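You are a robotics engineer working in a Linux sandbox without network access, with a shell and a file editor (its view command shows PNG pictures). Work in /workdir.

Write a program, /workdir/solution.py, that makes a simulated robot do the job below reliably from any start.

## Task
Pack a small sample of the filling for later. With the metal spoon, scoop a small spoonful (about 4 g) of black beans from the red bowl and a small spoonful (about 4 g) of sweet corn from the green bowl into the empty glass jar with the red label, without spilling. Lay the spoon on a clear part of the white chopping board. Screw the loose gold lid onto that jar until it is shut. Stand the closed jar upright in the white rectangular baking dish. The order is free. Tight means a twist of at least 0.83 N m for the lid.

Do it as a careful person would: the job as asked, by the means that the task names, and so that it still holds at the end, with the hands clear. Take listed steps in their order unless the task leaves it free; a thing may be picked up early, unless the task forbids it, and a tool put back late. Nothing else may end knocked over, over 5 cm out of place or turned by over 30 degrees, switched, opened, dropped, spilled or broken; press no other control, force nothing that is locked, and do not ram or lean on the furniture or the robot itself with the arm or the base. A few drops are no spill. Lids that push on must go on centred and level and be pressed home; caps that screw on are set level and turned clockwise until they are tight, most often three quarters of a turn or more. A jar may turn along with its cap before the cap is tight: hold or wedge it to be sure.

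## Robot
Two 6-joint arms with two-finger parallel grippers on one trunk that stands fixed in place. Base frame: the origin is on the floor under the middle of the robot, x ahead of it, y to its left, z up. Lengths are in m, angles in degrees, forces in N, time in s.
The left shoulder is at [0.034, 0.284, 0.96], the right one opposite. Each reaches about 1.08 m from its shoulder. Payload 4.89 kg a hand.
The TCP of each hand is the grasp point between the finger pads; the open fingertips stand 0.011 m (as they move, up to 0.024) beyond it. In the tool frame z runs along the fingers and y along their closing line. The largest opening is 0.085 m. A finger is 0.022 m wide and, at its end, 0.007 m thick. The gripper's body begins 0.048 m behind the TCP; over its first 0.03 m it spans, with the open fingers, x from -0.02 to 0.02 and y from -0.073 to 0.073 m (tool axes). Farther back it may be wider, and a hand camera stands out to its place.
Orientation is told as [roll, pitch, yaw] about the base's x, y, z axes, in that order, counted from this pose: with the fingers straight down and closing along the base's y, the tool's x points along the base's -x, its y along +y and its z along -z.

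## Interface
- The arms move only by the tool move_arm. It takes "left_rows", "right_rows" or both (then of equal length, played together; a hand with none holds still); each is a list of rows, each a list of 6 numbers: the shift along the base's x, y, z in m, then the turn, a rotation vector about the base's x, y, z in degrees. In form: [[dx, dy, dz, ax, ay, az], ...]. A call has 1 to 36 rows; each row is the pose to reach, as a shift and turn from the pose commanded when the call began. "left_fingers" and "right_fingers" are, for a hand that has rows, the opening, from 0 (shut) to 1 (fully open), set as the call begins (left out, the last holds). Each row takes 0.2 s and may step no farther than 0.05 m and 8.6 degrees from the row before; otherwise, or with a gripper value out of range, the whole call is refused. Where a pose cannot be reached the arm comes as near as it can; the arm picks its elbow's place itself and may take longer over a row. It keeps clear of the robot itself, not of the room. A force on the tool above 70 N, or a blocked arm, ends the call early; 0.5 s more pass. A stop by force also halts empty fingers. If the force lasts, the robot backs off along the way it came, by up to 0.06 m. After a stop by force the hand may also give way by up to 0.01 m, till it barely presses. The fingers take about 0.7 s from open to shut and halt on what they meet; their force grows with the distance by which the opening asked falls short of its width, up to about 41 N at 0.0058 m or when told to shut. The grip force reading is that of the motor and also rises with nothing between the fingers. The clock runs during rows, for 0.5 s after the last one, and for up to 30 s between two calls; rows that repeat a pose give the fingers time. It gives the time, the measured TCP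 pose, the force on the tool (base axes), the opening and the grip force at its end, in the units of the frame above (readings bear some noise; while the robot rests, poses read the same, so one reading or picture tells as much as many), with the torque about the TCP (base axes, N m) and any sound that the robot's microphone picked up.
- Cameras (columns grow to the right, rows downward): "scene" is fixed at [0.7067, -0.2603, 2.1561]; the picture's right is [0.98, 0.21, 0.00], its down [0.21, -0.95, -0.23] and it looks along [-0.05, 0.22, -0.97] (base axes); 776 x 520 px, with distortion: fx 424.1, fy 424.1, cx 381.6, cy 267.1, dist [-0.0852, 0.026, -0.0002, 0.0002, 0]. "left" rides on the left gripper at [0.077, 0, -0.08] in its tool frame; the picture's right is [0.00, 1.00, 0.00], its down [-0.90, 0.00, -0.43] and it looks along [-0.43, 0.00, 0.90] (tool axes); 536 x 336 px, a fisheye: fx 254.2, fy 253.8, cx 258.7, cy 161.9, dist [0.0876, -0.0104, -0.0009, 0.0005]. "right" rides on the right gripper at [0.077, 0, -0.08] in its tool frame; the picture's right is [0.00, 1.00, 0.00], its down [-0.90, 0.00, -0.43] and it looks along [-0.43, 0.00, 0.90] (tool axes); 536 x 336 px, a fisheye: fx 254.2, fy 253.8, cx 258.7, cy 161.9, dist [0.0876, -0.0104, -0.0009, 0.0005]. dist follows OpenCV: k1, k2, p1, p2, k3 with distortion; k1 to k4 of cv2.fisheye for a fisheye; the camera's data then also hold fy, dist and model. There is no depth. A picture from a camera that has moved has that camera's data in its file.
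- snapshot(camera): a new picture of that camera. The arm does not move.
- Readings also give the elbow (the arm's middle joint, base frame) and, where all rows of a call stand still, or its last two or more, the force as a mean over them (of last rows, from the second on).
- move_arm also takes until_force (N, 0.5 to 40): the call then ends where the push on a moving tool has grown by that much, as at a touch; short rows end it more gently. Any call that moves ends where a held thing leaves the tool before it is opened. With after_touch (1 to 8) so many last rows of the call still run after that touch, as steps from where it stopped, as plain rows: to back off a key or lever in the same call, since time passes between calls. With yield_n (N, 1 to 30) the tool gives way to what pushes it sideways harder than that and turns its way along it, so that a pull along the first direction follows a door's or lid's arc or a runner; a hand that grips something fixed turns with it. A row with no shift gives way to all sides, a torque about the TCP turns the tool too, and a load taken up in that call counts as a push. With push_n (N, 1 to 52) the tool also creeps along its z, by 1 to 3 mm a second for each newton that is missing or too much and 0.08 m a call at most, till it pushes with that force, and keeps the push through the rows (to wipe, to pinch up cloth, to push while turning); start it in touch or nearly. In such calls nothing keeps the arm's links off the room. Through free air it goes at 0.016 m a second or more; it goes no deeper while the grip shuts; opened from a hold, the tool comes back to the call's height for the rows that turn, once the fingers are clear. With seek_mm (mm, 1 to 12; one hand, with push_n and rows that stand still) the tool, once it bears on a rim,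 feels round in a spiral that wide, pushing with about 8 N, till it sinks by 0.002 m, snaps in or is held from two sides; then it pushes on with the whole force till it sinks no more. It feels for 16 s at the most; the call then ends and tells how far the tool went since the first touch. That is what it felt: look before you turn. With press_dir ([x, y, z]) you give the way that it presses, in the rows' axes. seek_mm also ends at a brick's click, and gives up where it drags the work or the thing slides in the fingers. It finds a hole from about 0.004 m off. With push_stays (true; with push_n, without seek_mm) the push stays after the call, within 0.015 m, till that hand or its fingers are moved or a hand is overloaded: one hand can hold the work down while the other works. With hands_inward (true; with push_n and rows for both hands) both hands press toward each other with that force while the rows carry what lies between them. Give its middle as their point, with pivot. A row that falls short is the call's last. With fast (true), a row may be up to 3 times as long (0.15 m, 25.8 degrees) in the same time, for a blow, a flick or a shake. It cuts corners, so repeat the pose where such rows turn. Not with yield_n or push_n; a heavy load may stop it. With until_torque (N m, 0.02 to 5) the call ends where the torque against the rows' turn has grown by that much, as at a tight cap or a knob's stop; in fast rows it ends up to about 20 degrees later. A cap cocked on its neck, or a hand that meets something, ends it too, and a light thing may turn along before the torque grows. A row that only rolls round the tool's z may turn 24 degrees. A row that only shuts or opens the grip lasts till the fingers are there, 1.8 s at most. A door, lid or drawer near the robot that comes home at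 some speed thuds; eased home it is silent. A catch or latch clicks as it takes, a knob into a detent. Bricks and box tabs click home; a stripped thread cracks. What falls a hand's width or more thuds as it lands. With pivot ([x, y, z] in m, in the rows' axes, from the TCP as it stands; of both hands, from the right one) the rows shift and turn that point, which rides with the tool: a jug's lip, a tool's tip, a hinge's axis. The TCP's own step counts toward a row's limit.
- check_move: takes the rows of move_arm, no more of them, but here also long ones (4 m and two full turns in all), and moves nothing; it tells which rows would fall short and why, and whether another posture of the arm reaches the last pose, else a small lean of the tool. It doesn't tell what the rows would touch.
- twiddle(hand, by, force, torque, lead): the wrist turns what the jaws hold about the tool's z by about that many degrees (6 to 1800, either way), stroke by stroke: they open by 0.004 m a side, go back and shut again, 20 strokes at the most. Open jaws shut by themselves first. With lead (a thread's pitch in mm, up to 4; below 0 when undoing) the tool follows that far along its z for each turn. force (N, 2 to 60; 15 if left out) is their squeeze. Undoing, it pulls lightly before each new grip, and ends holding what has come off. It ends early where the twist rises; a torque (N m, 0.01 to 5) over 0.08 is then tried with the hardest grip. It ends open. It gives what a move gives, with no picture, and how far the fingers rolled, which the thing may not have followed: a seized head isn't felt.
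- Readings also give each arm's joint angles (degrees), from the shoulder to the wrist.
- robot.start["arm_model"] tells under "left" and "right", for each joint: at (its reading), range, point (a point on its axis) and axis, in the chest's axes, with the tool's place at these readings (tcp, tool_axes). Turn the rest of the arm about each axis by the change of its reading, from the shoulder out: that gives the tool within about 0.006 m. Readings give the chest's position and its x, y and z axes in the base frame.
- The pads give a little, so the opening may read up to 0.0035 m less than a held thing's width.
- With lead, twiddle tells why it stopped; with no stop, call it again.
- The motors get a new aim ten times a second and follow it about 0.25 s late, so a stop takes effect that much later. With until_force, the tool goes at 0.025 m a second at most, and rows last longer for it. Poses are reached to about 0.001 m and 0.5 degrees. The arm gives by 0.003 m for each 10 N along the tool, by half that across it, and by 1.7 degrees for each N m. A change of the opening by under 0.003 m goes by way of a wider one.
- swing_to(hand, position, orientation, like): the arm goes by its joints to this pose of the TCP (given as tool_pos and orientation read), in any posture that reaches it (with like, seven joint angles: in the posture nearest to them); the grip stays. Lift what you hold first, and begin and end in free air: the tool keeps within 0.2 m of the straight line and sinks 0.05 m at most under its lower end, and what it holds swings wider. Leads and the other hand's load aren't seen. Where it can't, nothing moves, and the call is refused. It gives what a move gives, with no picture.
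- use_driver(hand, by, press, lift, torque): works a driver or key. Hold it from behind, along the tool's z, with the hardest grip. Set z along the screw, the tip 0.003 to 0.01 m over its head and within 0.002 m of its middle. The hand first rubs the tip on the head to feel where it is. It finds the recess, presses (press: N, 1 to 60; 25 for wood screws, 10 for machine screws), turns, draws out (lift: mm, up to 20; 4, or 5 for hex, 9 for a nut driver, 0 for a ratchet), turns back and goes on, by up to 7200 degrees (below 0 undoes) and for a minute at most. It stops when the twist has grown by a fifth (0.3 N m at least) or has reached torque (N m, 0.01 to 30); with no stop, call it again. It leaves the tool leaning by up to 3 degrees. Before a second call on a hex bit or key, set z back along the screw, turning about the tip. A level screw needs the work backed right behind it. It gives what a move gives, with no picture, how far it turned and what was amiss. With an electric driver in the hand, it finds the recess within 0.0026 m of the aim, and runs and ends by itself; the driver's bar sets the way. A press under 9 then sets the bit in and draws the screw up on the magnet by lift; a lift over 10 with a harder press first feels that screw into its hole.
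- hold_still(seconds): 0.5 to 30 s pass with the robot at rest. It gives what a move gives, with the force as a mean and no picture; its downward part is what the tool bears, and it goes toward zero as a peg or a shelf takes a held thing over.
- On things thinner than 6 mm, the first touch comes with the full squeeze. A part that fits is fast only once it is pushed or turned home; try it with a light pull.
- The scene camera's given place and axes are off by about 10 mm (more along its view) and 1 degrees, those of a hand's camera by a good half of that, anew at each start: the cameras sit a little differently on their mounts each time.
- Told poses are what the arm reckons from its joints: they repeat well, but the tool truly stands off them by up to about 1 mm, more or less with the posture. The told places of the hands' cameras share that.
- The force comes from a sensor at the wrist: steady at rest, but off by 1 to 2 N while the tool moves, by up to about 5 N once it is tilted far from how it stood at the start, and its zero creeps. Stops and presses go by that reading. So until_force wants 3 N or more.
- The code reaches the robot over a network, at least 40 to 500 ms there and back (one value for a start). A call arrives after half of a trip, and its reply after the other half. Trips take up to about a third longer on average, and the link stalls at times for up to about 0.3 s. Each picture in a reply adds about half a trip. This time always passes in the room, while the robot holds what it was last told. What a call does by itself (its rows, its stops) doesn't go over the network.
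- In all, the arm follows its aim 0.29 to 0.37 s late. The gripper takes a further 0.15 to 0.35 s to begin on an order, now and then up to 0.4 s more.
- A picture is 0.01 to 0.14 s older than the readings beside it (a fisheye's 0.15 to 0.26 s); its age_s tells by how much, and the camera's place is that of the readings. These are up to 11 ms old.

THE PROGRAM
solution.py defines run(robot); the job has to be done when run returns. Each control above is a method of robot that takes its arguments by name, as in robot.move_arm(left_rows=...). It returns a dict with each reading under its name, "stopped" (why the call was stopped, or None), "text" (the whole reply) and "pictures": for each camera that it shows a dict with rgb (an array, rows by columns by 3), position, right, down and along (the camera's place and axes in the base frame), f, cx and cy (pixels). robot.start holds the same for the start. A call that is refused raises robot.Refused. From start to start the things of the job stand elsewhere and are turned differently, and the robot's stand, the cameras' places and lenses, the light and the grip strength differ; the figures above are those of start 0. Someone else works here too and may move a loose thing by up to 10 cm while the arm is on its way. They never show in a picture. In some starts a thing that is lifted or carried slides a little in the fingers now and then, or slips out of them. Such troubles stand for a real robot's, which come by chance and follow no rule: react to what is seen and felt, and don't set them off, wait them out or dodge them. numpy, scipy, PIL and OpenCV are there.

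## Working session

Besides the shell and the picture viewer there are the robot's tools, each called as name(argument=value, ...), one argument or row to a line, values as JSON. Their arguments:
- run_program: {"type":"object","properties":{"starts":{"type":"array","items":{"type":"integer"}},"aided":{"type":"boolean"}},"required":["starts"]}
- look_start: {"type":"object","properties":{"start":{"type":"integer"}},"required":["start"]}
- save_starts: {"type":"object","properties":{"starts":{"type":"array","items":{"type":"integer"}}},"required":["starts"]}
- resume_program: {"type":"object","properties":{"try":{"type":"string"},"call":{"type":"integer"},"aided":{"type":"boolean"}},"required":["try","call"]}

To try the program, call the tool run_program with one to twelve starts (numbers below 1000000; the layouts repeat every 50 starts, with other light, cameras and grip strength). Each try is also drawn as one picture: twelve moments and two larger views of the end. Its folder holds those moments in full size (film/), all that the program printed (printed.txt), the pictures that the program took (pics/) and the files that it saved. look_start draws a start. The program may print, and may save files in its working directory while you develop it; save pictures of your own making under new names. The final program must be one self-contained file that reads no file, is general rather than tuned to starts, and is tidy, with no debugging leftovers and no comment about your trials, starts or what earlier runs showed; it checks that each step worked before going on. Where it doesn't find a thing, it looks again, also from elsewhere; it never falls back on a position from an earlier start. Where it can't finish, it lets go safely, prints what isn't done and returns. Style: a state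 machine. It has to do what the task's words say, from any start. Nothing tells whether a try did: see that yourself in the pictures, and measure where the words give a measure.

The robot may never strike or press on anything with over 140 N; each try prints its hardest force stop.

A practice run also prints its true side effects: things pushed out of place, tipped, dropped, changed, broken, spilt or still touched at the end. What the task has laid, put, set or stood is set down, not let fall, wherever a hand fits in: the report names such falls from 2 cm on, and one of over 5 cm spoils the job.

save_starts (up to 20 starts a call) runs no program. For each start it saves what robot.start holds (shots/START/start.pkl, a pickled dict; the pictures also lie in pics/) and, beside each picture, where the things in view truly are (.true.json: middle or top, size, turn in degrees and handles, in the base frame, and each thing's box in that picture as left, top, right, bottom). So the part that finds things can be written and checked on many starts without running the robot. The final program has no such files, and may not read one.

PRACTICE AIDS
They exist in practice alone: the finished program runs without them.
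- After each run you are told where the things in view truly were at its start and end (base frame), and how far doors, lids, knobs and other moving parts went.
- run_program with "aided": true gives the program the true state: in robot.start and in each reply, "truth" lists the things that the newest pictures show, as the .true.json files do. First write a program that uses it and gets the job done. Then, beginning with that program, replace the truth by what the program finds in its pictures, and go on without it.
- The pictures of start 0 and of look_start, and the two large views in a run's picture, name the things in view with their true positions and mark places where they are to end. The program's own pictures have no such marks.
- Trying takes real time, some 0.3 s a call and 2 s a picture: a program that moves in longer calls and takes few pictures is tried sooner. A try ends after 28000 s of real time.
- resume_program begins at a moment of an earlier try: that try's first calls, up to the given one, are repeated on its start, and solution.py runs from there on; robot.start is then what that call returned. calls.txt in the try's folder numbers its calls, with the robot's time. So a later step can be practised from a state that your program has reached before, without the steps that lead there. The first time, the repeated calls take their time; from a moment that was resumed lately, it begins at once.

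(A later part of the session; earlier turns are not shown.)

```bash
cd /workdir; ls dev dev/parts runs | head -100; wc -l dev/parts/*.py
```

```text
dev:
build.py
cam0.py
collect.py
crop.py
dry.py
dry_stubs.py
dryall.sh
e1.py
e2.py
e3.py
e4.py
e5.py
e6.py
e7.py
kin.py
lib0.py
loads.py
logger.py
mont.py
off.py
parts
sc.py
x_cheap.py
x_corn.py
x_injar.py
x_lid.py
x_probe.py

dev/parts:
10_head.py
20_camera.py
25_things.py
27_find.py
30_arm.py
35_ways.py
40_job.py

runs:
002_start3
003_start12
004_start17
005_start15
005_start17
006_start17
007_start17
008_start13
009_start17
010_start3
012_start50
012_start52
013_start51
013_start54
013_start55
013_start57
013_start58
013_start60
013_start62
013_start66
013_start68
013_start69
014_start50
014_start51
015_start52
015_start53
016_start50
016_start60
017_start57
017_start58
017_start60
017_start63
018_start63
019_start0
020_start51
020_start52
021_start54
021_start55
021_start57
021_start63
022_start55
  127 dev/parts/10_head.py
  200 dev/parts/20_camera.py
  202 dev/parts/25_things.py
  140 dev/parts/27_find.py
  319 dev/parts/30_arm.py
  108 dev/parts/35_ways.py
  559 dev/parts/40_job.py
 1655 total
```

```bash
cd /workdir; cat dev/parts/10_head.py dev/parts/20_camera.py dev/parts/25_things.py
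```

```text
"""Spoon beans and corn into a jar, lay the spoon on the board, shut the jar, stand it in the dish.

The job is a state machine (class Job).  Both hand cameras calibrate themselves on the
pattern of the counter; every thing is found in their pictures and looked at again just
before it is used.  The left hand picks the spoon up and passes it to the right hand,
which scoops, pours and lays it down.  The left hand holds the jar while the right hand
screws the lid on.  Lengths are in m, angles in degrees, forces in N, masses in g.
A pose is a 4 x 4 matrix in the base frame.
"""
import collections
import contextlib
import itertools
import time

import cv2
import numpy as np
from scipy import ndimage
from scipy.optimize import least_squares
from scipy.spatial.transform import Rotation, Slerp

UP = np.array([0.0, 0.0, 1.0])
FINGERS_DOWN = np.diag([-1.0, 1.0, -1.0])


class Trouble(Exception):
    """A step cannot be done as things stand."""


class OutOfReach(Trouble):
    """No pose or route keeps within the joints' ranges and clear of the room."""


class Lost(Trouble):
    """A thing is not where it was thought to be."""

    def __init__(self, thing, how):
        super().__init__(f"the {thing.name} {how}")
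        self.thing = thing


# ---------------------------------------------------------------- geometry

def frame(position=(0.0, 0.0, 0.0), axes=np.eye(3)):
    pose = np.eye(4)
    pose[:3, :3], pose[:3, 3] = axes, position
    return pose


def spot(pose):
    return pose[..., :3, 3]


def placed(pose, points):
    """Points that are given in the axes of a pose (or of many), in the base frame."""
    return np.asarray(points) @ pose[..., :3, :3].swapaxes(-1, -2) + spot(pose)[..., None, :]


def shifted(pose, shift):
    return frame(shift) @ pose


def raised(pose, height):
    return shifted(pose, height * UP)


def drawn_back(pose, distance):
    return pose @ frame((0.0, 0.0, -distance))


def attitude(yaw, pitch=0.0, roll=0.0):
    """Axes whose x heads along yaw and dips by pitch, rolled about that x."""
    return Rotation.from_euler("ZYX", [yaw, pitch, roll], degrees=True).as_matrix()


def aim(yaw, dip, roll=0.0):
    """Tool axes: the fingers head along yaw and dip; with no roll the camera is on top."""
    return attitude(yaw, dip, roll) @ np.array([[0.0, 0.0, 1.0], [0.0, -1.0, 0.0], [1.0, 0.0, 0.0]])


def heading(yaw):
    return np.array([np.cos(np.radians(yaw)), np.sin(np.radians(yaw)), 0.0])


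def bearing(vector):
    return float(np.degrees(np.arctan2(vector[1], vector[0])))


def wrap(degrees):
    return (degrees + 180.0) % 360.0 - 180.0


def at_height(xy, z):
    return np.array([xy[0], xy[1], z], float)


def apart(a, b):
    """Distance between two places as seen from above."""
    return float(np.hypot(a[0] - b[0], a[1] - b[1]))


def strides(poses):
    """Lengths and turns of the steps between successive poses."""
    poses = np.asarray(poses)
    cosine = (np.einsum("nij,nij->n", poses[1:, :3, :3], poses[:-1, :3, :3]) - 1) / 2
    return np.linalg.norm(np.diff(spot(poses), axis=0), axis=1), np.degrees(np.arccos(np.clip(cosine, -1, 1)))


def between(poses, marks, wanted):
    """Poses at the wanted marks, along a way that passes the given poses at their marks."""
    poses, wanted = np.asarray(poses), np.clip(wanted, marks[0], marks[-1])
    result = np.tile(np.eye(4), (len(wanted), 1, 1))
    result[:, :3, :3] = Slerp(marks, Rotation.from_matrix(poses[:, :3, :3]))(wanted).as_matrix()
    result[:, :3, 3] = np.column_stack([np.interp(wanted, marks, values) for values in spot(poses).T])
    return result


def paced(poses, step, swing):
    """Marks that count the steps along a way, where a step may be that long and turn that far."""
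    lengths, turns = strides(poses)
    return np.r_[0.0, np.cumsum(np.maximum(lengths / step, turns / swing) + 1e-6)]


def subdivided(poses, step=0.015, swing=6.0):
    marks = paced(poses, step, swing)
    return between(poses, marks, np.union1d(marks, np.arange(0.0, marks[-1])))


# ---------------------------------------------------------------- cameras

def smooth(image, sigma):
    return cv2.GaussianBlur(np.asarray(image, np.float32), (0, 0), sigma)


def ramp(values, zero, one):
    return np.clip((values - zero) / (one - zero), 0, 1)


def edge_field(rgb):
    """Per pixel, a vector at twice the angle of the colour edge there; its length nears 1 on strong edges."""
    logs = np.log(smooth(rgb, 0.7) + 25)
    channels = np.dstack([logs.mean(2), 2.5 * (logs[..., 0] - logs[..., 1]), 2 * (logs[..., 1] - logs[..., 2])])
    down, across = np.gradient(channels, axis=(0, 1))
    tensor = smooth(np.dstack([(down * down).sum(2), (across * across).sum(2), (down * across).sum(2)]), 0.7)
    energy = tensor[..., 0] + tensor[..., 1]
    energy += 4 * np.median(energy) + 1e-4
    return np.dstack([tensor[..., 0] - tensor[..., 1], -2 * tensor[..., 2]]) / energy[..., None]


def tints_of(rgb):
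    """Per pixel, how far it is of each colour that matters here, from 0 to 1."""
    red, green, blue = np.moveaxis(np.log(rgb.astype(np.float32) + 6), 2, 0)
    warmth, yellowness = red - green, green - blue
    light = np.log((rgb.mean(2, dtype=np.float32) + 6) / np.float32(np.median(rgb) + 6))
    return {"red": ramp(warmth - 0.5 * yellowness, 0.3, 0.5),
            "green": ramp(yellowness - warmth, 0.1, 0.25) * ramp(warmth, 0.28, 0.18),
            "yellow": ramp(yellowness - warmth, 0.15, 0.45),
            "black": ramp(light, -0.5, -0.9),
            "grey": ramp(warmth + yellowness, 0.6, 0.35),
            "white": ramp(light, 0.1, 0.35) * ramp(warmth + yellowness, 0.55, 0.35)}


class Chart:
    """A raster over a level rectangle: rows run along the base's x, columns along its y."""

    def __init__(self, low, high, step):
        self.low, self.high, self.step = np.array(low[:2], float), np.array(high[:2], float), step
        self.shape = tuple(np.round((self.high - self.low) / step).astype(int) + 1)

    @classmethod
    def around(cls, centre, reach, step):
        return cls(np.array(centre[:2]) - reach, np.array(centre[:2]) + reach, step)

    def place(self, cell):
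        return self.low + self.step * np.asarray(cell, float)

    def cell(self, xy):
        return (np.asarray(xy, float)[..., :2] - self.low) / self.step

    def points(self, z):
        xy = self.place(np.moveaxis(np.indices(self.shape), 0, -1))
        return np.dstack([xy, np.full(self.shape, z)])


class View:
    """A fisheye picture of a hand camera, with the place that it was taken from."""

    def __init__(self, picture, hand, mount_error, robot_balls):
        self.hand, self.rgb = hand, np.ascontiguousarray(picture["rgb"], np.uint8)
        self.focal = np.array([picture["f"], picture.get("fy", picture["f"])])
        self.centre = np.array([picture["cx"], picture["cy"]])
        self.lens = np.asarray(picture["dist"], float)[:4]
        self.told_origin = np.array(picture["position"], float)
        self.told_axes = np.array([picture["right"], picture["down"], picture["along"]], float)
        self.mount_with(mount_error)
        self.free_depth = self._free_depth(robot_balls)
        self.edges, self.tints = edge_field(self.rgb), tints_of(self.rgb)

    def mount_with(self, error):
        """Correct the told place by a shift and a rotation vector in the camera's axes."""
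        self.origin = self.told_origin + error[:3] @ self.told_axes
        self.axes = Rotation.from_rotvec(error[3:]).as_matrix() @ self.told_axes

    def _free_depth(self, balls):
        """For each pixel, how far it sees before the robot or the lens's dark corners are in the way."""
        rows, columns = self.rgb.shape[:2]
        local = self.local_rays(np.moveaxis(np.mgrid[1.5:rows:4, 1.5:columns:4][::-1], 0, -1))
        offsets = balls[:, :3] - self.origin
        distances = np.linalg.norm(offsets, axis=1)
        ahead = local @ self.axes @ offsets.T
        covered = (ahead > 0) & (distances ** 2 - ahead ** 2 < (balls[:, 3] + 0.003) ** 2)
        depth = np.where(covered & (distances > 0.05), distances + balls[:, 3], 9.0).min(-1)
        depth[local[..., 2] < 0.48] = 0
        return cv2.resize(depth.astype(np.float32), (columns, rows), interpolation=cv2.INTER_NEAREST)

    def _stretch(self, angle):
        return 1 + np.polyval(np.r_[self.lens[::-1], 0.0], angle * angle)

    def pixels(self, points):
        local = (np.asarray(points, float) - self.origin) @ self.axes.T
        off_axis = np.hypot(local[..., 0], local[..., 1]) + 1e-12
        angle = np.minimum(np.arctan2(off_axis, local[..., 2]), 1.5)
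        scale = angle * self._stretch(angle) / off_axis
        return local[..., :2] * scale[..., None] * self.focal + self.centre

    def local_rays(self, pixels):
        flat = (np.asarray(pixels, float) - self.centre) / self.focal
        radius = np.linalg.norm(flat, axis=-1, keepdims=True) + 1e-12
        angle = radius
        for _ in range(10):
            angle = radius / self._stretch(angle)
        return np.concatenate([flat / radius * np.sin(angle), np.cos(angle)], -1)

    def on_level(self, local_rays, z):
        """Where these rays meet the level z."""
        rays = local_rays @ self.axes
        return self.origin + rays * ((z - self.origin[2]) / rays[..., 2])[..., None]

    def sample(self, points, image=None):
        """The picture's values at these points (a 2-d array of them), and which are in sight."""
        where = self.pixels(points).astype(np.float32)
        image = self.rgb if image is None else image
        values = cv2.remap(image, where, None, cv2.INTER_LINEAR, borderMode=cv2.BORDER_REPLICATE)
        free = cv2.remap(self.free_depth, where, None, cv2.INTER_NEAREST)
        return values.astype(np.float32), np.linalg.norm(points - self.origin, axis=-1) < free

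    def sees(self, points):
        """The share of these points that are in sight."""
        return float(self.sample(np.reshape(points, (1, -1, 3)))[1].mean())


def fine_pattern(view, points):
    """The counter's grain as this view shows it at the charted points, and where it is sharp."""
    rgb, seen = view.sample(points)
    grey = np.log(rgb.sum(2) + 30)
    offset = points - view.origin
    seen &= np.linalg.norm(offset, axis=2) < -1.6 * offset[..., 2]
    grain = smooth(grey, 0.8) - smooth(grey, 4)
    return np.tanh(grain / 0.08) * seen, seen


def peak_offset(score, peak):
    """Sub-cell place of a peak that does not lie on the border."""
    i, j = peak
    lines = (score[i - 1:i + 2, j], score[i, j - 1:j + 2])
    return np.array([0.5 * (a - c) / min(a - 2 * b + c, -1e-9) for a, b, c in lines])


def match_patterns(chart, first, second, reach, half=14):
    """Pairs of places where two charted patterns show the same bit of counter."""
    (image_a, seen_a), (image_b, seen_b) = first, second
    usable = cv2.erode((seen_a & seen_b).astype(np.uint8), np.ones((2 * half + 5,) * 2))
    edge = half + reach
    pairs = []
    for i, j in itertools.product(*(range(edge, size - edge, 20) for size in chart.shape)):
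        patch = image_a[i - half:i + half + 1, j - half:j + half + 1]
        if not usable[i, j] or patch.std() < 0.1:
            continue
        area = image_b[i - edge:i + edge + 1, j - edge:j + edge + 1]
        score = cv2.matchTemplate(area, patch, cv2.TM_CCOEFF_NORMED)
        peak = np.unravel_index(score.argmax(), score.shape)
        if score[peak] > 0.55 and 0 < min(peak) and max(peak) < 2 * reach:
            shift = np.array(peak) + peak_offset(score, peak) - reach
            pairs.append([chart.place([i, j]), chart.place(shift + [i, j])])
    return np.array(pairs)


def calibrate(views, counter_guess):
    """Fit the mount errors of the cameras and the counter's height, so that the views agree.

    Returns the errors by hand, the height, and the places at which they see bare counter.
    """
    hands = sorted({view.hand for view in views})
    chart = Chart((0.34, -0.72), (1.2, 0.84), 0.0015)
    spread = np.r_[np.tile([0.005] * 3 + [0.012] * 3, len(hands)), 0.03]
    fit = np.zeros(len(spread))

    def adopt(values):
        for view in views:
            start = 6 * hands.index(view.hand)
            view.mount_with((values * spread)[start:start + 6])
        return counter_guess + values[-1] * spread[-1]

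    def misfits(values):
        z = adopt(values)
        return [(a.on_level(rays_a, z) - b.on_level(rays_b, z))[:, :2] for a, b, rays_a, rays_b in links]

    def residuals(values):
        return np.r_[np.concatenate(misfits(values)).ravel() / 0.0005, 0.5 * values]

    for reach, scales in ((22, (8.0, 2.0)), (4, (1.0,))):
        z = adopt(fit)
        points = chart.points(z)
        patterns = [fine_pattern(view, points) for view in views]
        links = []
        for (a, pattern_a), (b, pattern_b) in itertools.combinations(zip(views, patterns), 2):
            pairs = match_patterns(chart, pattern_a, pattern_b, reach)
            if len(pairs) >= 5:
                places = np.dstack([pairs, np.full(pairs.shape[:2], z)])
                links.append((a, b, a.local_rays(a.pixels(places[:, 0])), b.local_rays(b.pixels(places[:, 1]))))
        if not links:
            raise Trouble("the cameras find no pattern on the counter")
        for scale in scales:
            fit = least_squares(residuals, fit, loss="cauchy", f_scale=scale, max_nfev=25).x
    bare = np.concatenate([a.on_level(rays, z)[np.linalg.norm(misfit, axis=1) < 0.001]
                           for (a, _, rays, _), misfit in zip(links, misfits(fit))])
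    errors = {hand: (fit * spread)[6 * k:6 * k + 6] for k, hand in enumerate(hands)}
    return errors, adopt(fit), bare
# ---------------------------------------------------------------- things

def circle(radius, height, count=32, half_arc=180):
    return np.array([radius * heading(yaw) + height * UP for yaw in np.linspace(-half_arc, half_arc, count + 1)])


def strokes(*lines, longest=0.012):
    """Lines through points, cut into short strokes: an array of pairs of points."""
    pieces = []
    for a, b in itertools.chain(*(zip(line, line[1:]) for line in map(np.asarray, lines))):
        cuts = np.linspace(a, b, int(np.ceil(np.linalg.norm(b - a) / longest)) + 1)
        pieces += zip(cuts, cuts[1:])
    return np.array(pieces)


def mirrored(line, *signs):
    return [np.asarray(line) * sign for sign in ((1, 1, 1),) + signs]


def dots(half_length, half_width, height, count=5):
    return np.array([(x, y, height) for x in np.linspace(-half_length, half_length, count)
                     for y in np.linspace(-half_width, half_width, count)])


def shifts(*reaches, step=0.0015):
    """Poses on a grid that reaches that far along x, y and z."""
    lines = [np.linspace(-reach, reach, 2 * round(reach / step) + 1) for reach in reaches]
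    return np.array([frame(shift) for shift in itertools.product(*lines)])


QUARTERS = ((1, -1, 1), (-1, 1, 1), (-1, -1, 1))


class Thing:
    """A thing on the counter or in a hand.  Its axes begin at the middle of its foot."""

    name = ""
    blocks = ()         # upright rounded boxes that cover it: half length, half width, rounding, height
    signs = ()          # what a picture shows of it: an edge or a tint, the strokes or points, a weight
    yaws = (0,)         # the turns in which it looks different
    plain = 0.75        # the likeness from which it counts as seen
    thinnest = 0.0      # a grip narrower than this has lost it
    level_only = False  # it may not be rolled over
    outline = ()        # the signs that it shows in the hand
    slides = ()         # how it may slide in the fingers, which close along its y
    rolls = ()          # how it may roll in them, about its x

    def __init__(self):
        self.rest, self.carrier = None, None
        self.handled = False    # from then on it may also stand on the board or in the dish
        self.ruled_out = []     # places at which a close look has not found it

    def flanks(self, eye):
        """More signs, which depend on where the camera is (in the thing's axes)."""
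        return []

    @property
    def pose(self):
        return self.carrier.pose @ self.carrier.hold if self.carrier else self.rest

    @property
    def place(self):
        return spot(self.pose)

    @property
    def yaw(self):
        return bearing(self.pose[:3, 0])


class Bowl(Thing):
    plain = 0.9

    def __init__(self, name, radius, height, tint, filling, cover):
        super().__init__()
        self.name, self.radius, self.height, self.filling = name, radius, height, filling
        self.cover = cover                  # square mm of the spoon that a gram of the filling hides
        self.mouth, self.level = radius - 0.004, height - 0.035
        self.depth = 0.005                  # how deep the next scoop goes
        self.given = 0.0                    # how much of the filling is in the jar
        self.blocks = [(0, 0, radius, height)]
        self.signs = [("edge", strokes(circle(radius - 0.0038, height, 40), circle(radius, height - 0.001, 40)), 1.0),
                      (tint, circle(radius - 0.0015, height), 0.3), (filling, dots(0.015, 0.015, height - 0.025), 0.3)]

    def weigh(self, spoon_pose, view):
        return load_on(spoon_pose, view, self.filling) / self.cover


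class Jar(Thing):
    name, radius, height, mouth = "jar", 0.0375, 0.158, 0.023
    label = (0.017, 0.092)      # the heights of its edges
    blocks = [(0, 0, radius, 0.125), (0, 0, 0.031, 0.163)]
    balls = np.array([(0, 0, z, 0.038) for z in (0.038, 0.08, 0.125)]
                     + [(*point, 0.012) for point in circle(0.026, 0.012, 8)])
    signs = [("edge", strokes(circle(0.0244, height, 32), circle(0.0272, height - 0.001, 32)), 0.7),
             ("edge", strokes(circle(radius, label[1], 24)), 0.3), ("edge", strokes(circle(radius, label[0], 24)), 0.1),
             ("red", circle(0.025, 0.07), 0.1)]
    plain, thinnest, level_only = 0.6, 0.045, True

    def flanks(self, eye):
        half_arc = np.degrees(np.arccos(min(self.radius / np.hypot(*eye[:2]), 0.9)))
        sides = [[self.radius * heading(yaw) + z * UP for z in self.label] for yaw in (-half_arc, half_arc)]
        arcs = np.array([circle(self.radius, z, 24, 0.85 * half_arc) for z in self.label])
        facing = attitude(bearing(eye)).T
        return [("edge", strokes(*sides) @ facing, 0.45), ("edge", strokes(*arcs) @ facing, 0.35),
                ("red", (arcs[1] - 0.0025 * UP) @ facing, 0.2), ("red", (arcs[1] + 0.006 * UP) @ facing, -0.1)]


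class Lid(Thing):
    name, radius, height = "lid", 0.0305, 0.0145
    blocks = [(0, 0, radius, height)]
    balls = np.array([(*point, 0.008) for point in circle(0.023, 0.008, 8)])
    signs = [("edge", strokes(circle(0.0295, 0.0135), circle(0.0242, height)), 1.0),
             ("yellow", circle(0.026, height), 0.4), ("yellow", circle(0.038, 0.012), -0.4)]
    outline, slides, thinnest = signs, shifts(0.009, 0.0, 0.009), 0.04


class Spoon(Thing):
    name, height = "spoon", 0.018
    blocks = [(0.08, 0.004, 0.015, height)]
    balls = np.array([(-0.04, 0, 0.007, 0.007), (-0.01, 0, 0.012, 0.007), (0.02, 0, 0.016, 0.007),
                      (0.052, 0, 0.016, 0.016), (0.078, 0, 0.016, 0.016)])
    edge = np.array([(-0.0945, 0, 0.003), (-0.093, 0.004, 0.003), (-0.088, 0.006, 0.002), (-0.07, 0.006, 0.002),
                     (-0.05, 0.0052, 0.005), (-0.025, 0.0043, 0.009), (0, 0.0035, 0.0135), (0.025, 0.003, 0.017),
                     (0.031, 0.0035, 0.016), (0.035, 0.008, 0.0145), (0.04, 0.0135, 0.014), (0.046, 0.017, 0.014),
                     (0.053, 0.019, 0.014), (0.06, 0.0195, 0.014), (0.067, 0.019, 0.014), (0.074, 0.0172, 0.014),
                     (0.081, 0.0145, 0.014), (0.087, 0.011, 0.014), (0.092, 0.0062, 0.014), (0.0945, 0, 0.014)])
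    tip = edge[-1]
    hub = np.array([0.064, 0.0, 0.038])     # the centre about which its bowl rocks
    underside = np.array([(0, 0), (-0.005, -0.006), (-0.015, -0.011), (-0.029, -0.014), (-0.045, -0.012),
                          (-0.055, -0.006), (-0.061, 0), (-0.07, 0.002), (-0.0945, -0.0015), (-0.145, -0.01),
                          (-0.175, -0.014), (-0.189, -0.013)])      # along and up, from the tip
    outline = [("edge", strokes(*mirrored(edge[8:], (1, -1, 1)), longest=0.005), 0.9),
               ("edge", strokes(*mirrored(edge[:8], (1, -1, 1)), longest=0.013), 0.7)]
    hollow = dots(0.012, 0.01, 0.012, 3) + (0.06, 0, 0)
    signs = outline + [("grey", hollow, 0.2), ("white", hollow, -0.3), ("grey", edge[2:8] * (1, 0, 1), 0.15),
                       ("grey", np.concatenate(mirrored(edge[3:18] + (0, 0.01, 0), (1, -1, 1))), -0.15),
                       ("red", edge * (1, 0, 1), -0.7)]
    yaws, slides, rolls = range(0, 360, 4), shifts(0.015, 0.0015, 0.0), (-12, 12, -24, 24, -36, 36)
    plain, thinnest = 0.78, 0.003


class Board(Thing):
    name, height, floor = "board", 0.009, 0.009
    blocks = [(0.19, 0.126, 0.01, height)]
    edge = [(0, 0.136, height), (0.19, 0.136, height), (0.2, 0.126, height), (0.2, 0, height)]
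    signs = [("edge", strokes(*mirrored(edge, *QUARTERS), longest=0.02), 1.0), ("white", dots(0.18, 0.12, height, 7), 0.3)]
    yaws, plain = range(0, 180, 3), 0.92


class Dish(Thing):
    name, height, floor = "dish", 0.06, 0.006
    blocks = [(0.115, 0.08, 0.025, height), (0.15, 0.04, 0.015, height)]
    edge = [(x, y, 0.06) for x, y in ((0, 0.104), (0.113, 0.104), (0.131, 0.096), (0.139, 0.078), (0.139, 0.062),
                                      (0.16, 0.048), (0.165, 0.038), (0.165, 0))]
    signs = [("edge", strokes(*mirrored(edge, *QUARTERS), longest=0.016), 1.0), ("white", dots(0.125, 0.09, height, 7), 0.3)]
    yaws, plain = range(0, 180, 3), 0.92


WORK_AREA = Chart((0.38, -0.58), (1.13, 0.8), 0.0025)
CLUTTER = 0.13          # beyond the work area, things are taken to stand this high


class Room:
    """The counter and what is known to stand on it."""

    def __init__(self, counter):
        self.counter = counter
        self.beans = Bowl("bean bowl", 0.062, 0.074, "red", "black", 140)
        self.corn = Bowl("corn bowl", 0.056, 0.072, "green", "yellow", 165)
        self.jar, self.lid, self.spoon, self.board, self.dish = Jar(), Lid(), Spoon(), Board(), Dish()
        self.things = [self.board, self.dish, self.beans, self.corn, self.jar, self.lid, self.spoon]

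    def _distances(self, points, ignore):
        """For each block of the things that stand here, how far the points are beside it and above it."""
        for thing in self.things:
            if thing.rest is None or thing.carrier or thing in ignore:
                continue
            local = (points - thing.place) @ thing.pose[:3, :3]
            for half_length, half_width, rounding, height in thing.blocks:
                beyond = np.maximum(np.abs(local[..., :2]) - (half_length, half_width), 0)
                yield np.hypot(beyond[..., 0], beyond[..., 1]) - rounding, local[..., 2] - height

    def footroom(self, points, ignore=()):
        """As seen from above, the least distance of the points from the things that stand here."""
        return min((beside.min() for beside, _ in self._distances(points, ignore)), default=1.0)

    def ground(self, thing, place):
        """The height at which the thing stands, if it stands at this place."""
        for tray in (self.board, self.dish):
            if thing.handled and self.footroom(place, [other for other in self.things if other is not tray]) < 0:
                return self.counter + tray.floor
        return self.counter

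    def clearance(self, balls, ignore=()):
        """For each set of balls, its least distance from the counter and the things that stand here."""
        x, y, least = balls[..., 0], balls[..., 1], balls[..., 2] - self.counter
        (front, right), (back, left) = WORK_AREA.low, WORK_AREA.high
        unseen = np.maximum(np.minimum(np.minimum(left - y, y - right), back - x), front - x), least - CLUTTER
        for beside, above in [unseen, *self._distances(balls[..., :3], ignore)]:
            outside = np.hypot(np.maximum(beside, 0), np.maximum(above, 0))
            least = np.minimum(least, outside + np.minimum(np.maximum(beside, above), 0))
        return (least - balls[..., 3]).min(-1)
```

```bash
cd /workdir; cat dev/parts/27_find.py dev/parts/30_arm.py
```

```text
# ---------------------------------------------------------------- finding things

SHARP = 0.42            # pictures taken from farther away count for less


def likeness(thing, poses, views, signs=None):
    """For each pose, how well the views show the thing there: about 0 for not at all, 1 for plainly."""
    eyes = [(view.origin - spot(poses).mean(0)) @ poses[0, :3, :3] for view in views]
    distances = np.linalg.norm(eyes, axis=1)
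    sums, shares = 0.0, 0.0
    for view, eye, trust in zip(views, eyes, (min(distances.min(), SHARP) / distances) ** 2):
        shown = [*(thing.signs if signs is None else signs), *thing.flanks(eye)]
        values, seen = zip(*(evidence(view, poses, kind, where) for kind, where, _ in shown))
        sums, shares = sums + trust * np.array(values), shares + trust * np.array(seen)
    return np.array([weight for _, _, weight in shown]) @ (sums / np.maximum(shares, 0.6))


def evidence(view, poses, kind, where):
    """For each pose, how much of one sign the view shows, and how much of it is in sight."""
    if kind == "edge":
        first, last = placed(poses, where[:, 0]), placed(poses, where[:, 1])
        step = view.pixels(last) - view.pixels(first)
        angle = 2 * np.arctan2(step[..., 1], step[..., 0])
        field, seen = view.sample((first + last) / 2, view.edges)
        values = field[..., 0] * np.cos(angle) + field[..., 1] * np.sin(angle)
    else:
        values, seen = view.sample(placed(poses, where), view.tints[kind])
    return (values * seen).mean(1), seen.mean(1)


def climb(score, pose, moves, rounds=4):
    """Step the pose by mixes of these moves (shift, then turn, in its own axes) while the score grows."""
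    mixes = np.array(list(itertools.product((0, -1, 1), repeat=len(moves)))) @ np.array(moves, float)
    best = None
    for size in 0.5 ** np.arange(rounds):
        steps = np.tile(np.eye(4), (len(mixes), 1, 1))
        steps[:, :3, 3] = size * mixes[:, :3]
        steps[:, :3, :3] = Rotation.from_rotvec(size * mixes[:, 3:], degrees=True).as_matrix()
        for _ in range(6):
            scores = score(pose @ steps)
            pose, best = pose @ steps[scores.argmax()], scores.max()
            if scores.argmax() == 0:
                break
    return pose, float(best)


def charted(views, chart, z, layer):
    """What the views show on a level, as a mean that favours the near ones; layer reads one view."""
    points = chart.points(z)
    total, weights = 0.0, 0.0
    for view in views:
        values, seen = layer(view, points)
        weight = (seen / np.linalg.norm(points - view.origin, axis=2) ** 2)[..., None]
        total, weights = total + np.atleast_3d(values) * weight, weights + weight
    return (total / (weights + 1.0)).astype(np.float32)


def edge_layer(view, points):
    """The edge field, with its angles counted from the base's x."""
    field, seen = view.sample(points, view.edges)
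    along_x, along_y = np.gradient(view.pixels(points), axis=(0, 1))
    half = 0.5 * np.arctan2(field[..., 1], field[..., 0])
    x = np.cos(half) * along_y[..., 1] - np.sin(half) * along_y[..., 0]
    y = np.sin(half) * along_x[..., 0] - np.cos(half) * along_x[..., 1]
    angle = 2 * np.arctan2(y, x)
    return np.hypot(field[..., 0], field[..., 1])[..., None] * np.dstack([np.cos(angle), np.sin(angle)]), seen


def proposals(thing, views, chart, base):
    """Poses of a thing that stands at the height base within the chart, the likeliest first."""
    reach = int(max(np.abs(where[..., :2]).max() for _, where, _ in thing.signs) * 1.25 / chart.step) + 5
    wide = Chart(chart.low - reach * chart.step, chart.high + reach * chart.step, chart.step)
    layers = []
    for kind, where, weight in thing.signs:
        level = base + where[..., 2].mean()
        if kind == "edge":
            field = smooth(charted(views, wide, level, edge_layer), 0.6)
            steps = where[:, 1] - where[:, 0]
            angles = 2 * np.arctan2(steps[:, 1], steps[:, 0])
            layers += [(field[..., axis], where.mean(1), weight, angles - axis * np.pi / 2) for axis in (0, 1)]
        else:
            image = charted(views, wide, level, lambda view, points: view.sample(points, view.tints[kind]))
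            layers.append((image[..., 0], where, weight, None))
    rows, columns = chart.shape
    best, best_yaw = np.full(chart.shape, -9, np.float32), np.zeros(chart.shape)
    for yaw in thing.yaws:
        score = np.zeros(chart.shape, np.float32)
        for image, points, weight, angles in layers:
            cells = np.round((points @ attitude(yaw).T)[:, :2] / chart.step).astype(int) + reach
            factors = np.ones(len(points)) if angles is None else np.cos(angles + 2 * np.radians(yaw))
            for (i, j), factor in zip(cells, np.float32(weight * factors / len(points))):
                score += factor * image[i:i + rows, j:j + columns]
        best_yaw[score > best], best = yaw, np.maximum(score, best)
    peaks = np.argwhere(best == ndimage.maximum_filter(best, 9))
    for peak in sorted(map(tuple, peaks), key=lambda peak: -best[peak]):
        yield frame(at_height(chart.place(peak), base), attitude(best_yaw[peak]))


def settled(thing, pose, views, reach=0.0):
    """The pose of a standing thing near this one at which the views show it best, and its likeness."""
    def score(poses):
        return likeness(thing, poses, views)

    guesses = pose @ shifts(reach, reach, 0.0)
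    moves = [(0.002, 0, 0, 0, 0, 0), (0, 0.002, 0, 0, 0, 0)] + [(0, 0, 0, 0, 0, 1.5)] * (len(thing.yaws) > 1)
    return climb(score, guesses[score(guesses).argmax()], moves)


def close_up(jar, view):
    """How far a hand that faces the jar sees it off its place, ahead and aside; the axes of that, and its likeness."""
    facing = attitude(bearing(jar.place - view.origin))
    offsets = np.array(list(itertools.product(np.arange(-20, 31) * 0.003, np.arange(-12, 13) * 0.001, (-0.0015, 0, 0.0015))))
    poses = np.array([frame(jar.place + facing @ offset, facing) for offset in offsets])
    scores = likeness(jar, poses, [view], jar.outline)
    best = np.argmax(scores - 2 * np.minimum(np.abs(offsets[:, 0]), 0.02))
    return offsets[best], facing, scores[best]


def find(thing, views, chart, base, allowed):
    """The allowed pose within the chart at which the views show the thing best, and its likeness."""
    poses = itertools.islice(filter(allowed, proposals(thing, views, chart, base)), 6)
    return max((settled(thing, pose, views) for pose in poses), key=lambda fit: fit[1], default=(None, 0.0))


def in_hand(thing, views):
    """The pose at which the views show a held thing best, and its likeness: it may have slid or turned."""
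    def score(poses):
        return likeness(thing, poses, views, thing.outline)

    pads = thing.carrier.pose @ frame(PAD_MIDDLE * UP)
    pitched = np.array([pads @ frame(axes=attitude(0, pitch)) @ np.linalg.inv(pads) for pitch in np.arange(-24, 24.1, 1.2)])
    pivot = frame(spot(pads), thing.pose[:3, :3])
    moves = np.diag([0.001, 0.0007, 0.001, 3.0, 0.7, 0.5])[[0, 1, 2, 3, 4, 5] if thing.rolls else [0, 1, 2, 4]]
    starts = []
    for roll in (0, *thing.rolls):
        rolled = pivot @ frame(axes=attitude(0, 0, roll)) @ np.linalg.inv(pivot) @ thing.pose
        guesses = (pitched[:, None] @ rolled @ thing.slides).reshape(-1, 4, 4)
        starts.append(guesses[score(guesses).argmax()])
    likeliest = np.argsort(-score(np.array(starts)))[:4]
    return max((climb(score, starts[k], moves, rounds=2) for k in likeliest), key=lambda fit: fit[1])
# ---------------------------------------------------------------- arms

UPPER_ARM, FOREARM, WRIST_OFFSET, WRIST_LINK, HAND_LENGTH = 0.425, 0.392, 0.134, 0.1, 0.2421
JOINT_RANGES = np.array([(-75, 165), (-48, 107), (17, 160), (-61, 268), (14, 143), (-173, 173)])
WIDEST_GAP = 0.085
CAMERA = np.array([0.077, 0.0, -0.08])
PAD_MIDDLE = 0.011

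# Paces: how far the tool may go and turn in one row.
BRISK, STEADY, SCOOPING, GENTLE, CREEP = (0.045, 8.0), (0.022, 7.0), (0.012, 5.0), (0.008, 4.0), (0.003, 2.0)


def fingertip(gap):
    """How far the fingertips stand beyond the TCP."""
    return float(np.interp(gap, [0.03, 0.05, 0.064, 0.075, WIDEST_GAP], [0.024, 0.022, 0.0195, 0.016, 0.011]))


def gripper_balls(gap):
    """Balls (x, y, z, radius in the tool's axes) that cover the gripper and its camera."""
    tip, side = fingertip(gap), gap / 2
    finger = [(0, side + 0.006, tip - 0.01, 0.011), (0, side + 0.007, tip - 0.028, 0.012),
              (0, 0.009 + 0.57 * gap, tip - 0.054, 0.019), (0, 0.043 + 0.15 * gap, -0.07, 0.021)]
    middle = [(0, 0, -0.076, 0.03), (0, 0, -0.112, 0.04), (0, 0, -0.15, 0.04), (0, 0, -0.195, 0.042),
              (0.082, 0, -0.098, 0.022), (0.055, 0, -0.115, 0.016), (-0.04, 0, -0.1, 0.028)]
    return np.array(finger + [(x, -y, z, radius) for x, y, z, radius in finger] + middle)


def balls_at(poses, balls):
    centres = placed(poses, balls[:, :3])
    return np.concatenate([centres, np.broadcast_to(balls[:, 3:], centres.shape[:-1] + (1,))], -1)


def gaps_between(balls, others):
    """For each set of balls, its least distance from the other balls."""
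    offsets = balls[..., :, None, :3] - others[:, :3]
    return (np.linalg.norm(offsets, axis=-1) - balls[..., :, None, 3] - others[:, 3]).min(axis=(-1, -2))


class Link:
    """The line to the robot: makes the calls and keeps the newest readings."""

    def __init__(self, robot):
        self.robot, self.readings, self.moved = robot, robot.start, False

    def call(self, control, **arguments):
        try:
            reply = getattr(self.robot, control)(**arguments)
        except self.robot.Refused as refusal:
            raise Trouble(f"{control} was refused: {refusal}") from refusal
        self.readings, self.moved = {**self.readings, **reply}, control != "snapshot"
        return reply

    def settle(self):
        """Pictures are older than the readings beside them: let the arm come to rest first."""
        if self.moved:
            time.sleep(0.6)


class Arm:
    """One arm: its readings, its kinematics and its moves."""

    def __init__(self, link, name, room):
        self.link, self.name, self.room = link, name, room
        self.side = 1 if name == "left" else -1
        start = link.robot.start
        self.base = np.array(start["chest position"]) + start["arm_model"][name]["point"][0]
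        self.partner = None
        self.mount_error = np.zeros(6)
        self.held, self.hold = None, None
        self.grounded = False           # what it holds stands firm and may be let go
        self.aimed = self.pose          # where it was last sent
        self.shunned = []               # such aims at the times when something went wrong

    def reading(self, what):
        return np.array(self.link.readings[f"{self.name}_{what}"], float)

    @property
    def pose(self):
        turned = Rotation.from_euler("xyz", self.reading("orientation"), degrees=True)
        return frame(self.reading("tool_pos"), turned.as_matrix() @ FINGERS_DOWN)

    @property
    def gap(self):
        return float(self.reading("finger_gap"))

    def take(self, thing):
        """Note that the thing now rides in this hand."""
        pose = thing.pose
        if thing.carrier:
            thing.carrier.part_with_held()
        if len(thing.yaws) == 1:
            pose = frame(spot(pose), attitude(bearing(self.pose[:3, 1]) - 90))
        self.held, self.hold = thing, np.linalg.inv(self.pose) @ pose
        thing.carrier, thing.handled = self, True

    def part_with_held(self):
        thing = self.held
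        thing.rest, thing.carrier = thing.pose, None
        self.held, self.hold, self.grounded = None, None, False

    def carrying(self, thing_poses):
        """The tool's poses that bring the held thing to these."""
        return np.asarray(thing_poses) @ np.linalg.inv(self.hold)

    # -- planning

    def posture(self, poses):
        """Joint angles for these poses of the tool, and balls that cover the arm's links."""
        along, camera_side = poses[:, :3, 2], poses[:, :3, 0]
        wrist = spot(poses) - HAND_LENGTH * along
        offset = wrist - self.base
        span = np.maximum(np.hypot(offset[:, 0], offset[:, 1]), WRIST_OFFSET)
        pan = np.arctan2(offset[:, 1], offset[:, 0]) + self.side * np.arcsin(WRIST_OFFSET / span)
        ahead = np.column_stack([np.cos(pan), np.sin(pan), 0 * pan])
        inward = self.side * np.cross(ahead, UP)
        link = self.side * np.cross(inward, along)
        link /= np.linalg.norm(link, axis=1, keepdims=True) + 1e-9
        knuckle = wrist - WRIST_LINK * link
        forearm_end = knuckle - WRIST_OFFSET * inward
        out, high = ((forearm_end - self.base) * ahead).sum(1), forearm_end[:, 2] - self.base[2]
        bend = np.arccos(np.clip((out ** 2 + high ** 2 - UPPER_ARM ** 2 - FOREARM ** 2)
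                                 / (2 * UPPER_ARM * FOREARM), -1, 1))
        lean = np.arctan2(out, high) - np.arctan2(FOREARM * np.sin(bend), UPPER_ARM + FOREARM * np.cos(bend))
        nod = lean + bend + np.arctan2(link[:, 2], (link * ahead).sum(1))
        swivel = np.arccos(np.clip((along * inward).sum(1), -1, 1))
        roll = np.arctan2(self.side * (np.cross(link, camera_side) * along).sum(1), -(link * camera_side).sum(1))
        joints = np.degrees(np.column_stack([-self.side * pan, lean, bend, nod, swivel, roll]))
        joints[:, 3] = (joints[:, 3] + 76.5) % 360 - 76.5
        elbow = self.base + UPPER_ARM * (np.sin(lean)[:, None] * ahead + np.cos(lean)[:, None] * UP)
        tubes = [(wrist + 0.015 * link, knuckle - 0.015 * link, 4, 0.045),
                 (knuckle, forearm_end - 0.015 * inward, 4, 0.048), (forearm_end, elbow, 8, 0.05),
                 (elbow, elbow + 0.15 * inward, 3, 0.07),
                 (elbow + 0.138 * inward, (elbow + self.base) / 2 + 0.138 * inward, 4, 0.06)]
        balls = [np.column_stack([a + share * (b - a), np.full(len(a), radius)])
                 for a, b, count, radius in tubes for share in np.linspace(0, 1, count)]
        return joints, np.stack(balls, 1)

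    def balls(self, poses=None, gap=None, laden=True):
        """Balls that cover the arm, the gripper and what it holds, at each of these poses."""
        poses = self.pose[None] if poses is None else np.asarray(poses)
        parts = [self.posture(poses)[1], balls_at(poses, gripper_balls(self.gap if gap is None else gap))]
        if laden and self.held:
            parts.append(balls_at(poses @ self.hold, self.held.balls))
        return np.concatenate(parts, 1)

    def fixed_beside(self):
        """The other arm's balls, if it holds something and so does not make way."""
        return self.partner.balls()[0] if self.partner.held else None

    def leeway(self, poses, gap=None, laden=True, ignore=(), beside=None):
        """For each pose: the clearance from the room and from the balls beside it, if any.

        Near the end of a joint's range it shrinks, and beyond that it is negative.
        """
        poses = np.asarray(poses)
        balls = self.balls(poses, gap, laden)
        joints = self.posture(poses)[0]
        slack = np.minimum(joints - JOINT_RANGES[:, 0], JOINT_RANGES[:, 1] - joints).min(1)
        clearance = self.room.clearance(balls, ignore)
        if beside is not None:
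            clearance = np.minimum(clearance, gaps_between(balls, beside) - 0.01)
        return np.minimum(clearance, 0.01 + np.minimum(0.002 * slack, 0.015 * slack))

    def continuous(self, poses):
        return np.abs(np.diff(self.posture(np.asarray(poses))[0], axis=0)).max(initial=0) < 90

    def winding(self, pose):
        """To which side the wrist is rolled; it cannot change sides with the camera on top."""
        return np.sign(self.posture(pose[None])[0][0, 5])

    def effort(self, pose):
        """The farthest that a joint has to turn on the way to this pose."""
        return float(np.ptp(self.posture(np.array([self.pose, pose]))[0], axis=0).max())

    def mishaps(self, way):
        """How often something has gone wrong at a pose of this way."""
        offsets = [np.linalg.inv(pose) @ np.asarray(way) for pose in self.shunned]
        return sum(((np.linalg.norm(spot(offset), axis=1) < 0.02) & (np.einsum("nii->n", offset) > 3.93)).any()
                   for offset in offsets)

    def ranked(self, ways, penalties=None, need=0.004, **checks):
        """Indices of the usable ways (lists of poses), those with most leeway for least effort first."""
        scores = {}
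        for k, way in enumerate(ways):
            room = self.leeway(way, **checks).min()
            if room >= need and self.continuous(way):
                costs = 3e-5 * self.effort(way[0]) + 0.015 * self.mishaps(way) + (penalties[k] if penalties else 0.0)
                scores[k] = min(room, 0.03) - costs
        return sorted(scores, key=scores.get, reverse=True)

    def best(self, ways, penalties=None, **checks):
        for k in self.ranked(ways, penalties, **checks):
            return ways[k]
        raise OutOfReach(f"the {self.name} hand finds no pose with room enough")

    def route(self, goal, beside=None):
        """The shortest roomy way to the goal, over or round what stands between."""
        start = self.pose
        turn = goal[:3, :3] @ start[:3, :3].T
        twist = np.degrees(np.arctan2(turn[1, 0] - turn[0, 1], turn[0, 0] + turn[1, 1]))
        shares = np.linspace(0, 1, 25)
        arch = np.minimum(1, 4 * np.minimum(shares, 1 - shares))[:, None]
        bulges = [(0, 0, 0), (-0.12, 0, 0), (-0.06, 0.2 * self.side, 0), (0.1, 0, 0.05)]
        levels = [min(start[2, 3], goal[2, 3]) + lift for lift in (0.0, 0.03, 0.06, 0.1, 0.15, 0.22)]

        def climbed(pose, level, slant):
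            return shifted(pose, max(0.0, level - pose[2, 3]) * (UP + slant * heading(bearing(self.base - spot(pose)))))

        windings = [(twist, 0), (twist - np.copysign(360, twist), 0)]
        if not (self.held and self.held.level_only):
            windings += [(twist, 360), (twist, -360)]
        ways = []
        for (yaw, roll), level, slant, bulge in itertools.product(windings, levels, (0.0, 0.7), bulges):
            first, last = climbed(start, level, slant), climbed(goal, level, slant)
            last[:3, :3] = attitude(-yaw) @ last[:3, :3]
            middle = between([first, last], [0, 1], shares)
            yawed, rolled = (Rotation.from_rotvec(np.outer(shares, UP * angle), True).as_matrix() for angle in (yaw, roll))
            middle[:, :3, :3] = yawed @ middle[:, :3, :3] @ rolled
            middle[:, :3, 3] += arch * bulge
            ways.append(np.concatenate([[start], middle, [goal]]))
        at_ends = max(self.leeway([start, goal], beside=beside).min() - 0.003, -0.02)
        best_way, best_room = None, min(0.004, at_ends)
        for way in sorted(ways, key=lambda way: paced(way, 0.03, 8.0)[-1]):
            fine = subdivided(way)
            room = self.leeway(fine, beside=beside).min() if self.continuous(fine) else -1.0
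            if room >= min(0.015, at_ends):
                return way
            if room > best_room:
                best_way, best_room = way, room
        if best_way is None:
            raise OutOfReach(f"the {self.name} hand finds no clear route")
        return best_way

    # -- moving

    def send(self, poses, gap=None, **options):
        """One call through these poses; tells why it was stopped, if it was."""
        start = self.pose
        turns = Rotation.from_matrix(poses[:, :3, :3] @ start[:3, :3].T).as_rotvec(degrees=True)
        options[f"{self.name}_rows"] = np.hstack([spot(poses) - spot(start), turns]).tolist()
        if gap is not None:
            options[f"{self.name}_fingers"] = float(gap / WIDEST_GAP)
        stopped = self.link.call("move_arm", **options)["stopped"]
        if self.held and self.gap < self.held.thinnest:
            thing = self.held
            self.part_with_held()
            raise Lost(thing, f"has left the {self.name} hand")
        return stopped

    def follow(self, way, pace=BRISK, **options):
        """Go through the poses, easing in and out; tells whether a touch or a twist ended the move."""
        way, self.aimed = np.concatenate([[self.pose], way]), way[-1]
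        marks = paced(way, *pace)
        legs = np.linspace(0, marks[-1], int(np.ceil(marks[-1] / 31)) + 1)
        for begin, end in zip(legs, legs[1:]):
            rows = np.arange(int(np.ceil(end - begin)) + 2)
            speeds = np.minimum(1, np.minimum(rows + 1, len(rows) - rows) / 3)
            speeds = speeds if speeds.sum() >= end - begin else np.ones(len(rows))
            poses = between(way, marks, begin + (end - begin) * np.cumsum(speeds) / speeds.sum())
            stopped = self.send(poses, **options)
            if stopped and "asked" in stopped:
                return True
            if stopped:
                raise Trouble(f"the {self.name} arm was stopped: {stopped}")
        if np.linalg.norm(spot(self.pose) - spot(self.aimed)) > 0.009:
            raise OutOfReach(f"the {self.name} arm fell short of its goal")
        return False

    def go(self, goal, pace=BRISK, **options):
        """Travel to the goal by a clear route; the other arm makes way if it has to."""
        try:
            way = self.route(goal, self.partner.balls()[0])
            if self.leeway([goal], beside=self.partner.balls()[0])[0] < min(0.01, self.leeway([goal])[0]):
                raise OutOfReach("the other arm is in the way")
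        except OutOfReach:
            if self.partner.held:
                raise
            self.route(goal)
            self.partner.rest()
            way = self.route(goal, self.partner.balls()[0])
        self.follow(way, pace, **options)

    def rest(self):
        """Withdraw to the arm's own side, keeping what it holds level."""
        place = at_height(self.base + (0.33, 0.06 * self.side, 0.0), self.room.counter + 0.33)
        ways = [[frame(place, attitude(yaw) @ self.pose[:3, :3])] for yaw in range(-180, 180, 15)]
        self.follow(self.route(self.best(ways)[0], self.partner.balls()[0]), STEADY if self.held else BRISK)

    def grip(self, gap):
        """Set the fingers and wait for them."""
        self.send(self.pose[None], gap)

    def let_go(self, gap, distance):
        """Open the fingers and draw the hand back that far."""
        if self.held:
            self.part_with_held()
        self.grip(min(gap, WIDEST_GAP))
        self.follow([drawn_back(self.pose, distance)], STEADY)

    def stand_clear(self):
        """Let go and draw back, if the hand is close to something."""
        if self.held or self.leeway([self.pose], beside=self.partner.balls()[0])[0] < 0.025:
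            self.let_go(self.gap + 0.03, 0.075)

    def look(self):
        self.link.settle()
        picture = self.link.call("snapshot", camera=self.name)["pictures"][self.name]
        robot_balls = np.concatenate([arm.balls(laden=False)[0] for arm in (self, self.partner)])
        return View(picture, self.name, self.mount_error, robot_balls)

    def viewpoints(self, target, distance, elevation, offside=18.0, yaws=range(0, 360, 15)):
        """Tool poses whose camera sees the target from that far and high, offside of the fingers."""
        poses = []
        for yaw in yaws:
            axes = aim(yaw, elevation - offside)
            poses.append(frame(target - distance * attitude(yaw, elevation)[:, 0] - axes @ CAMERA, axes))
        return poses
```

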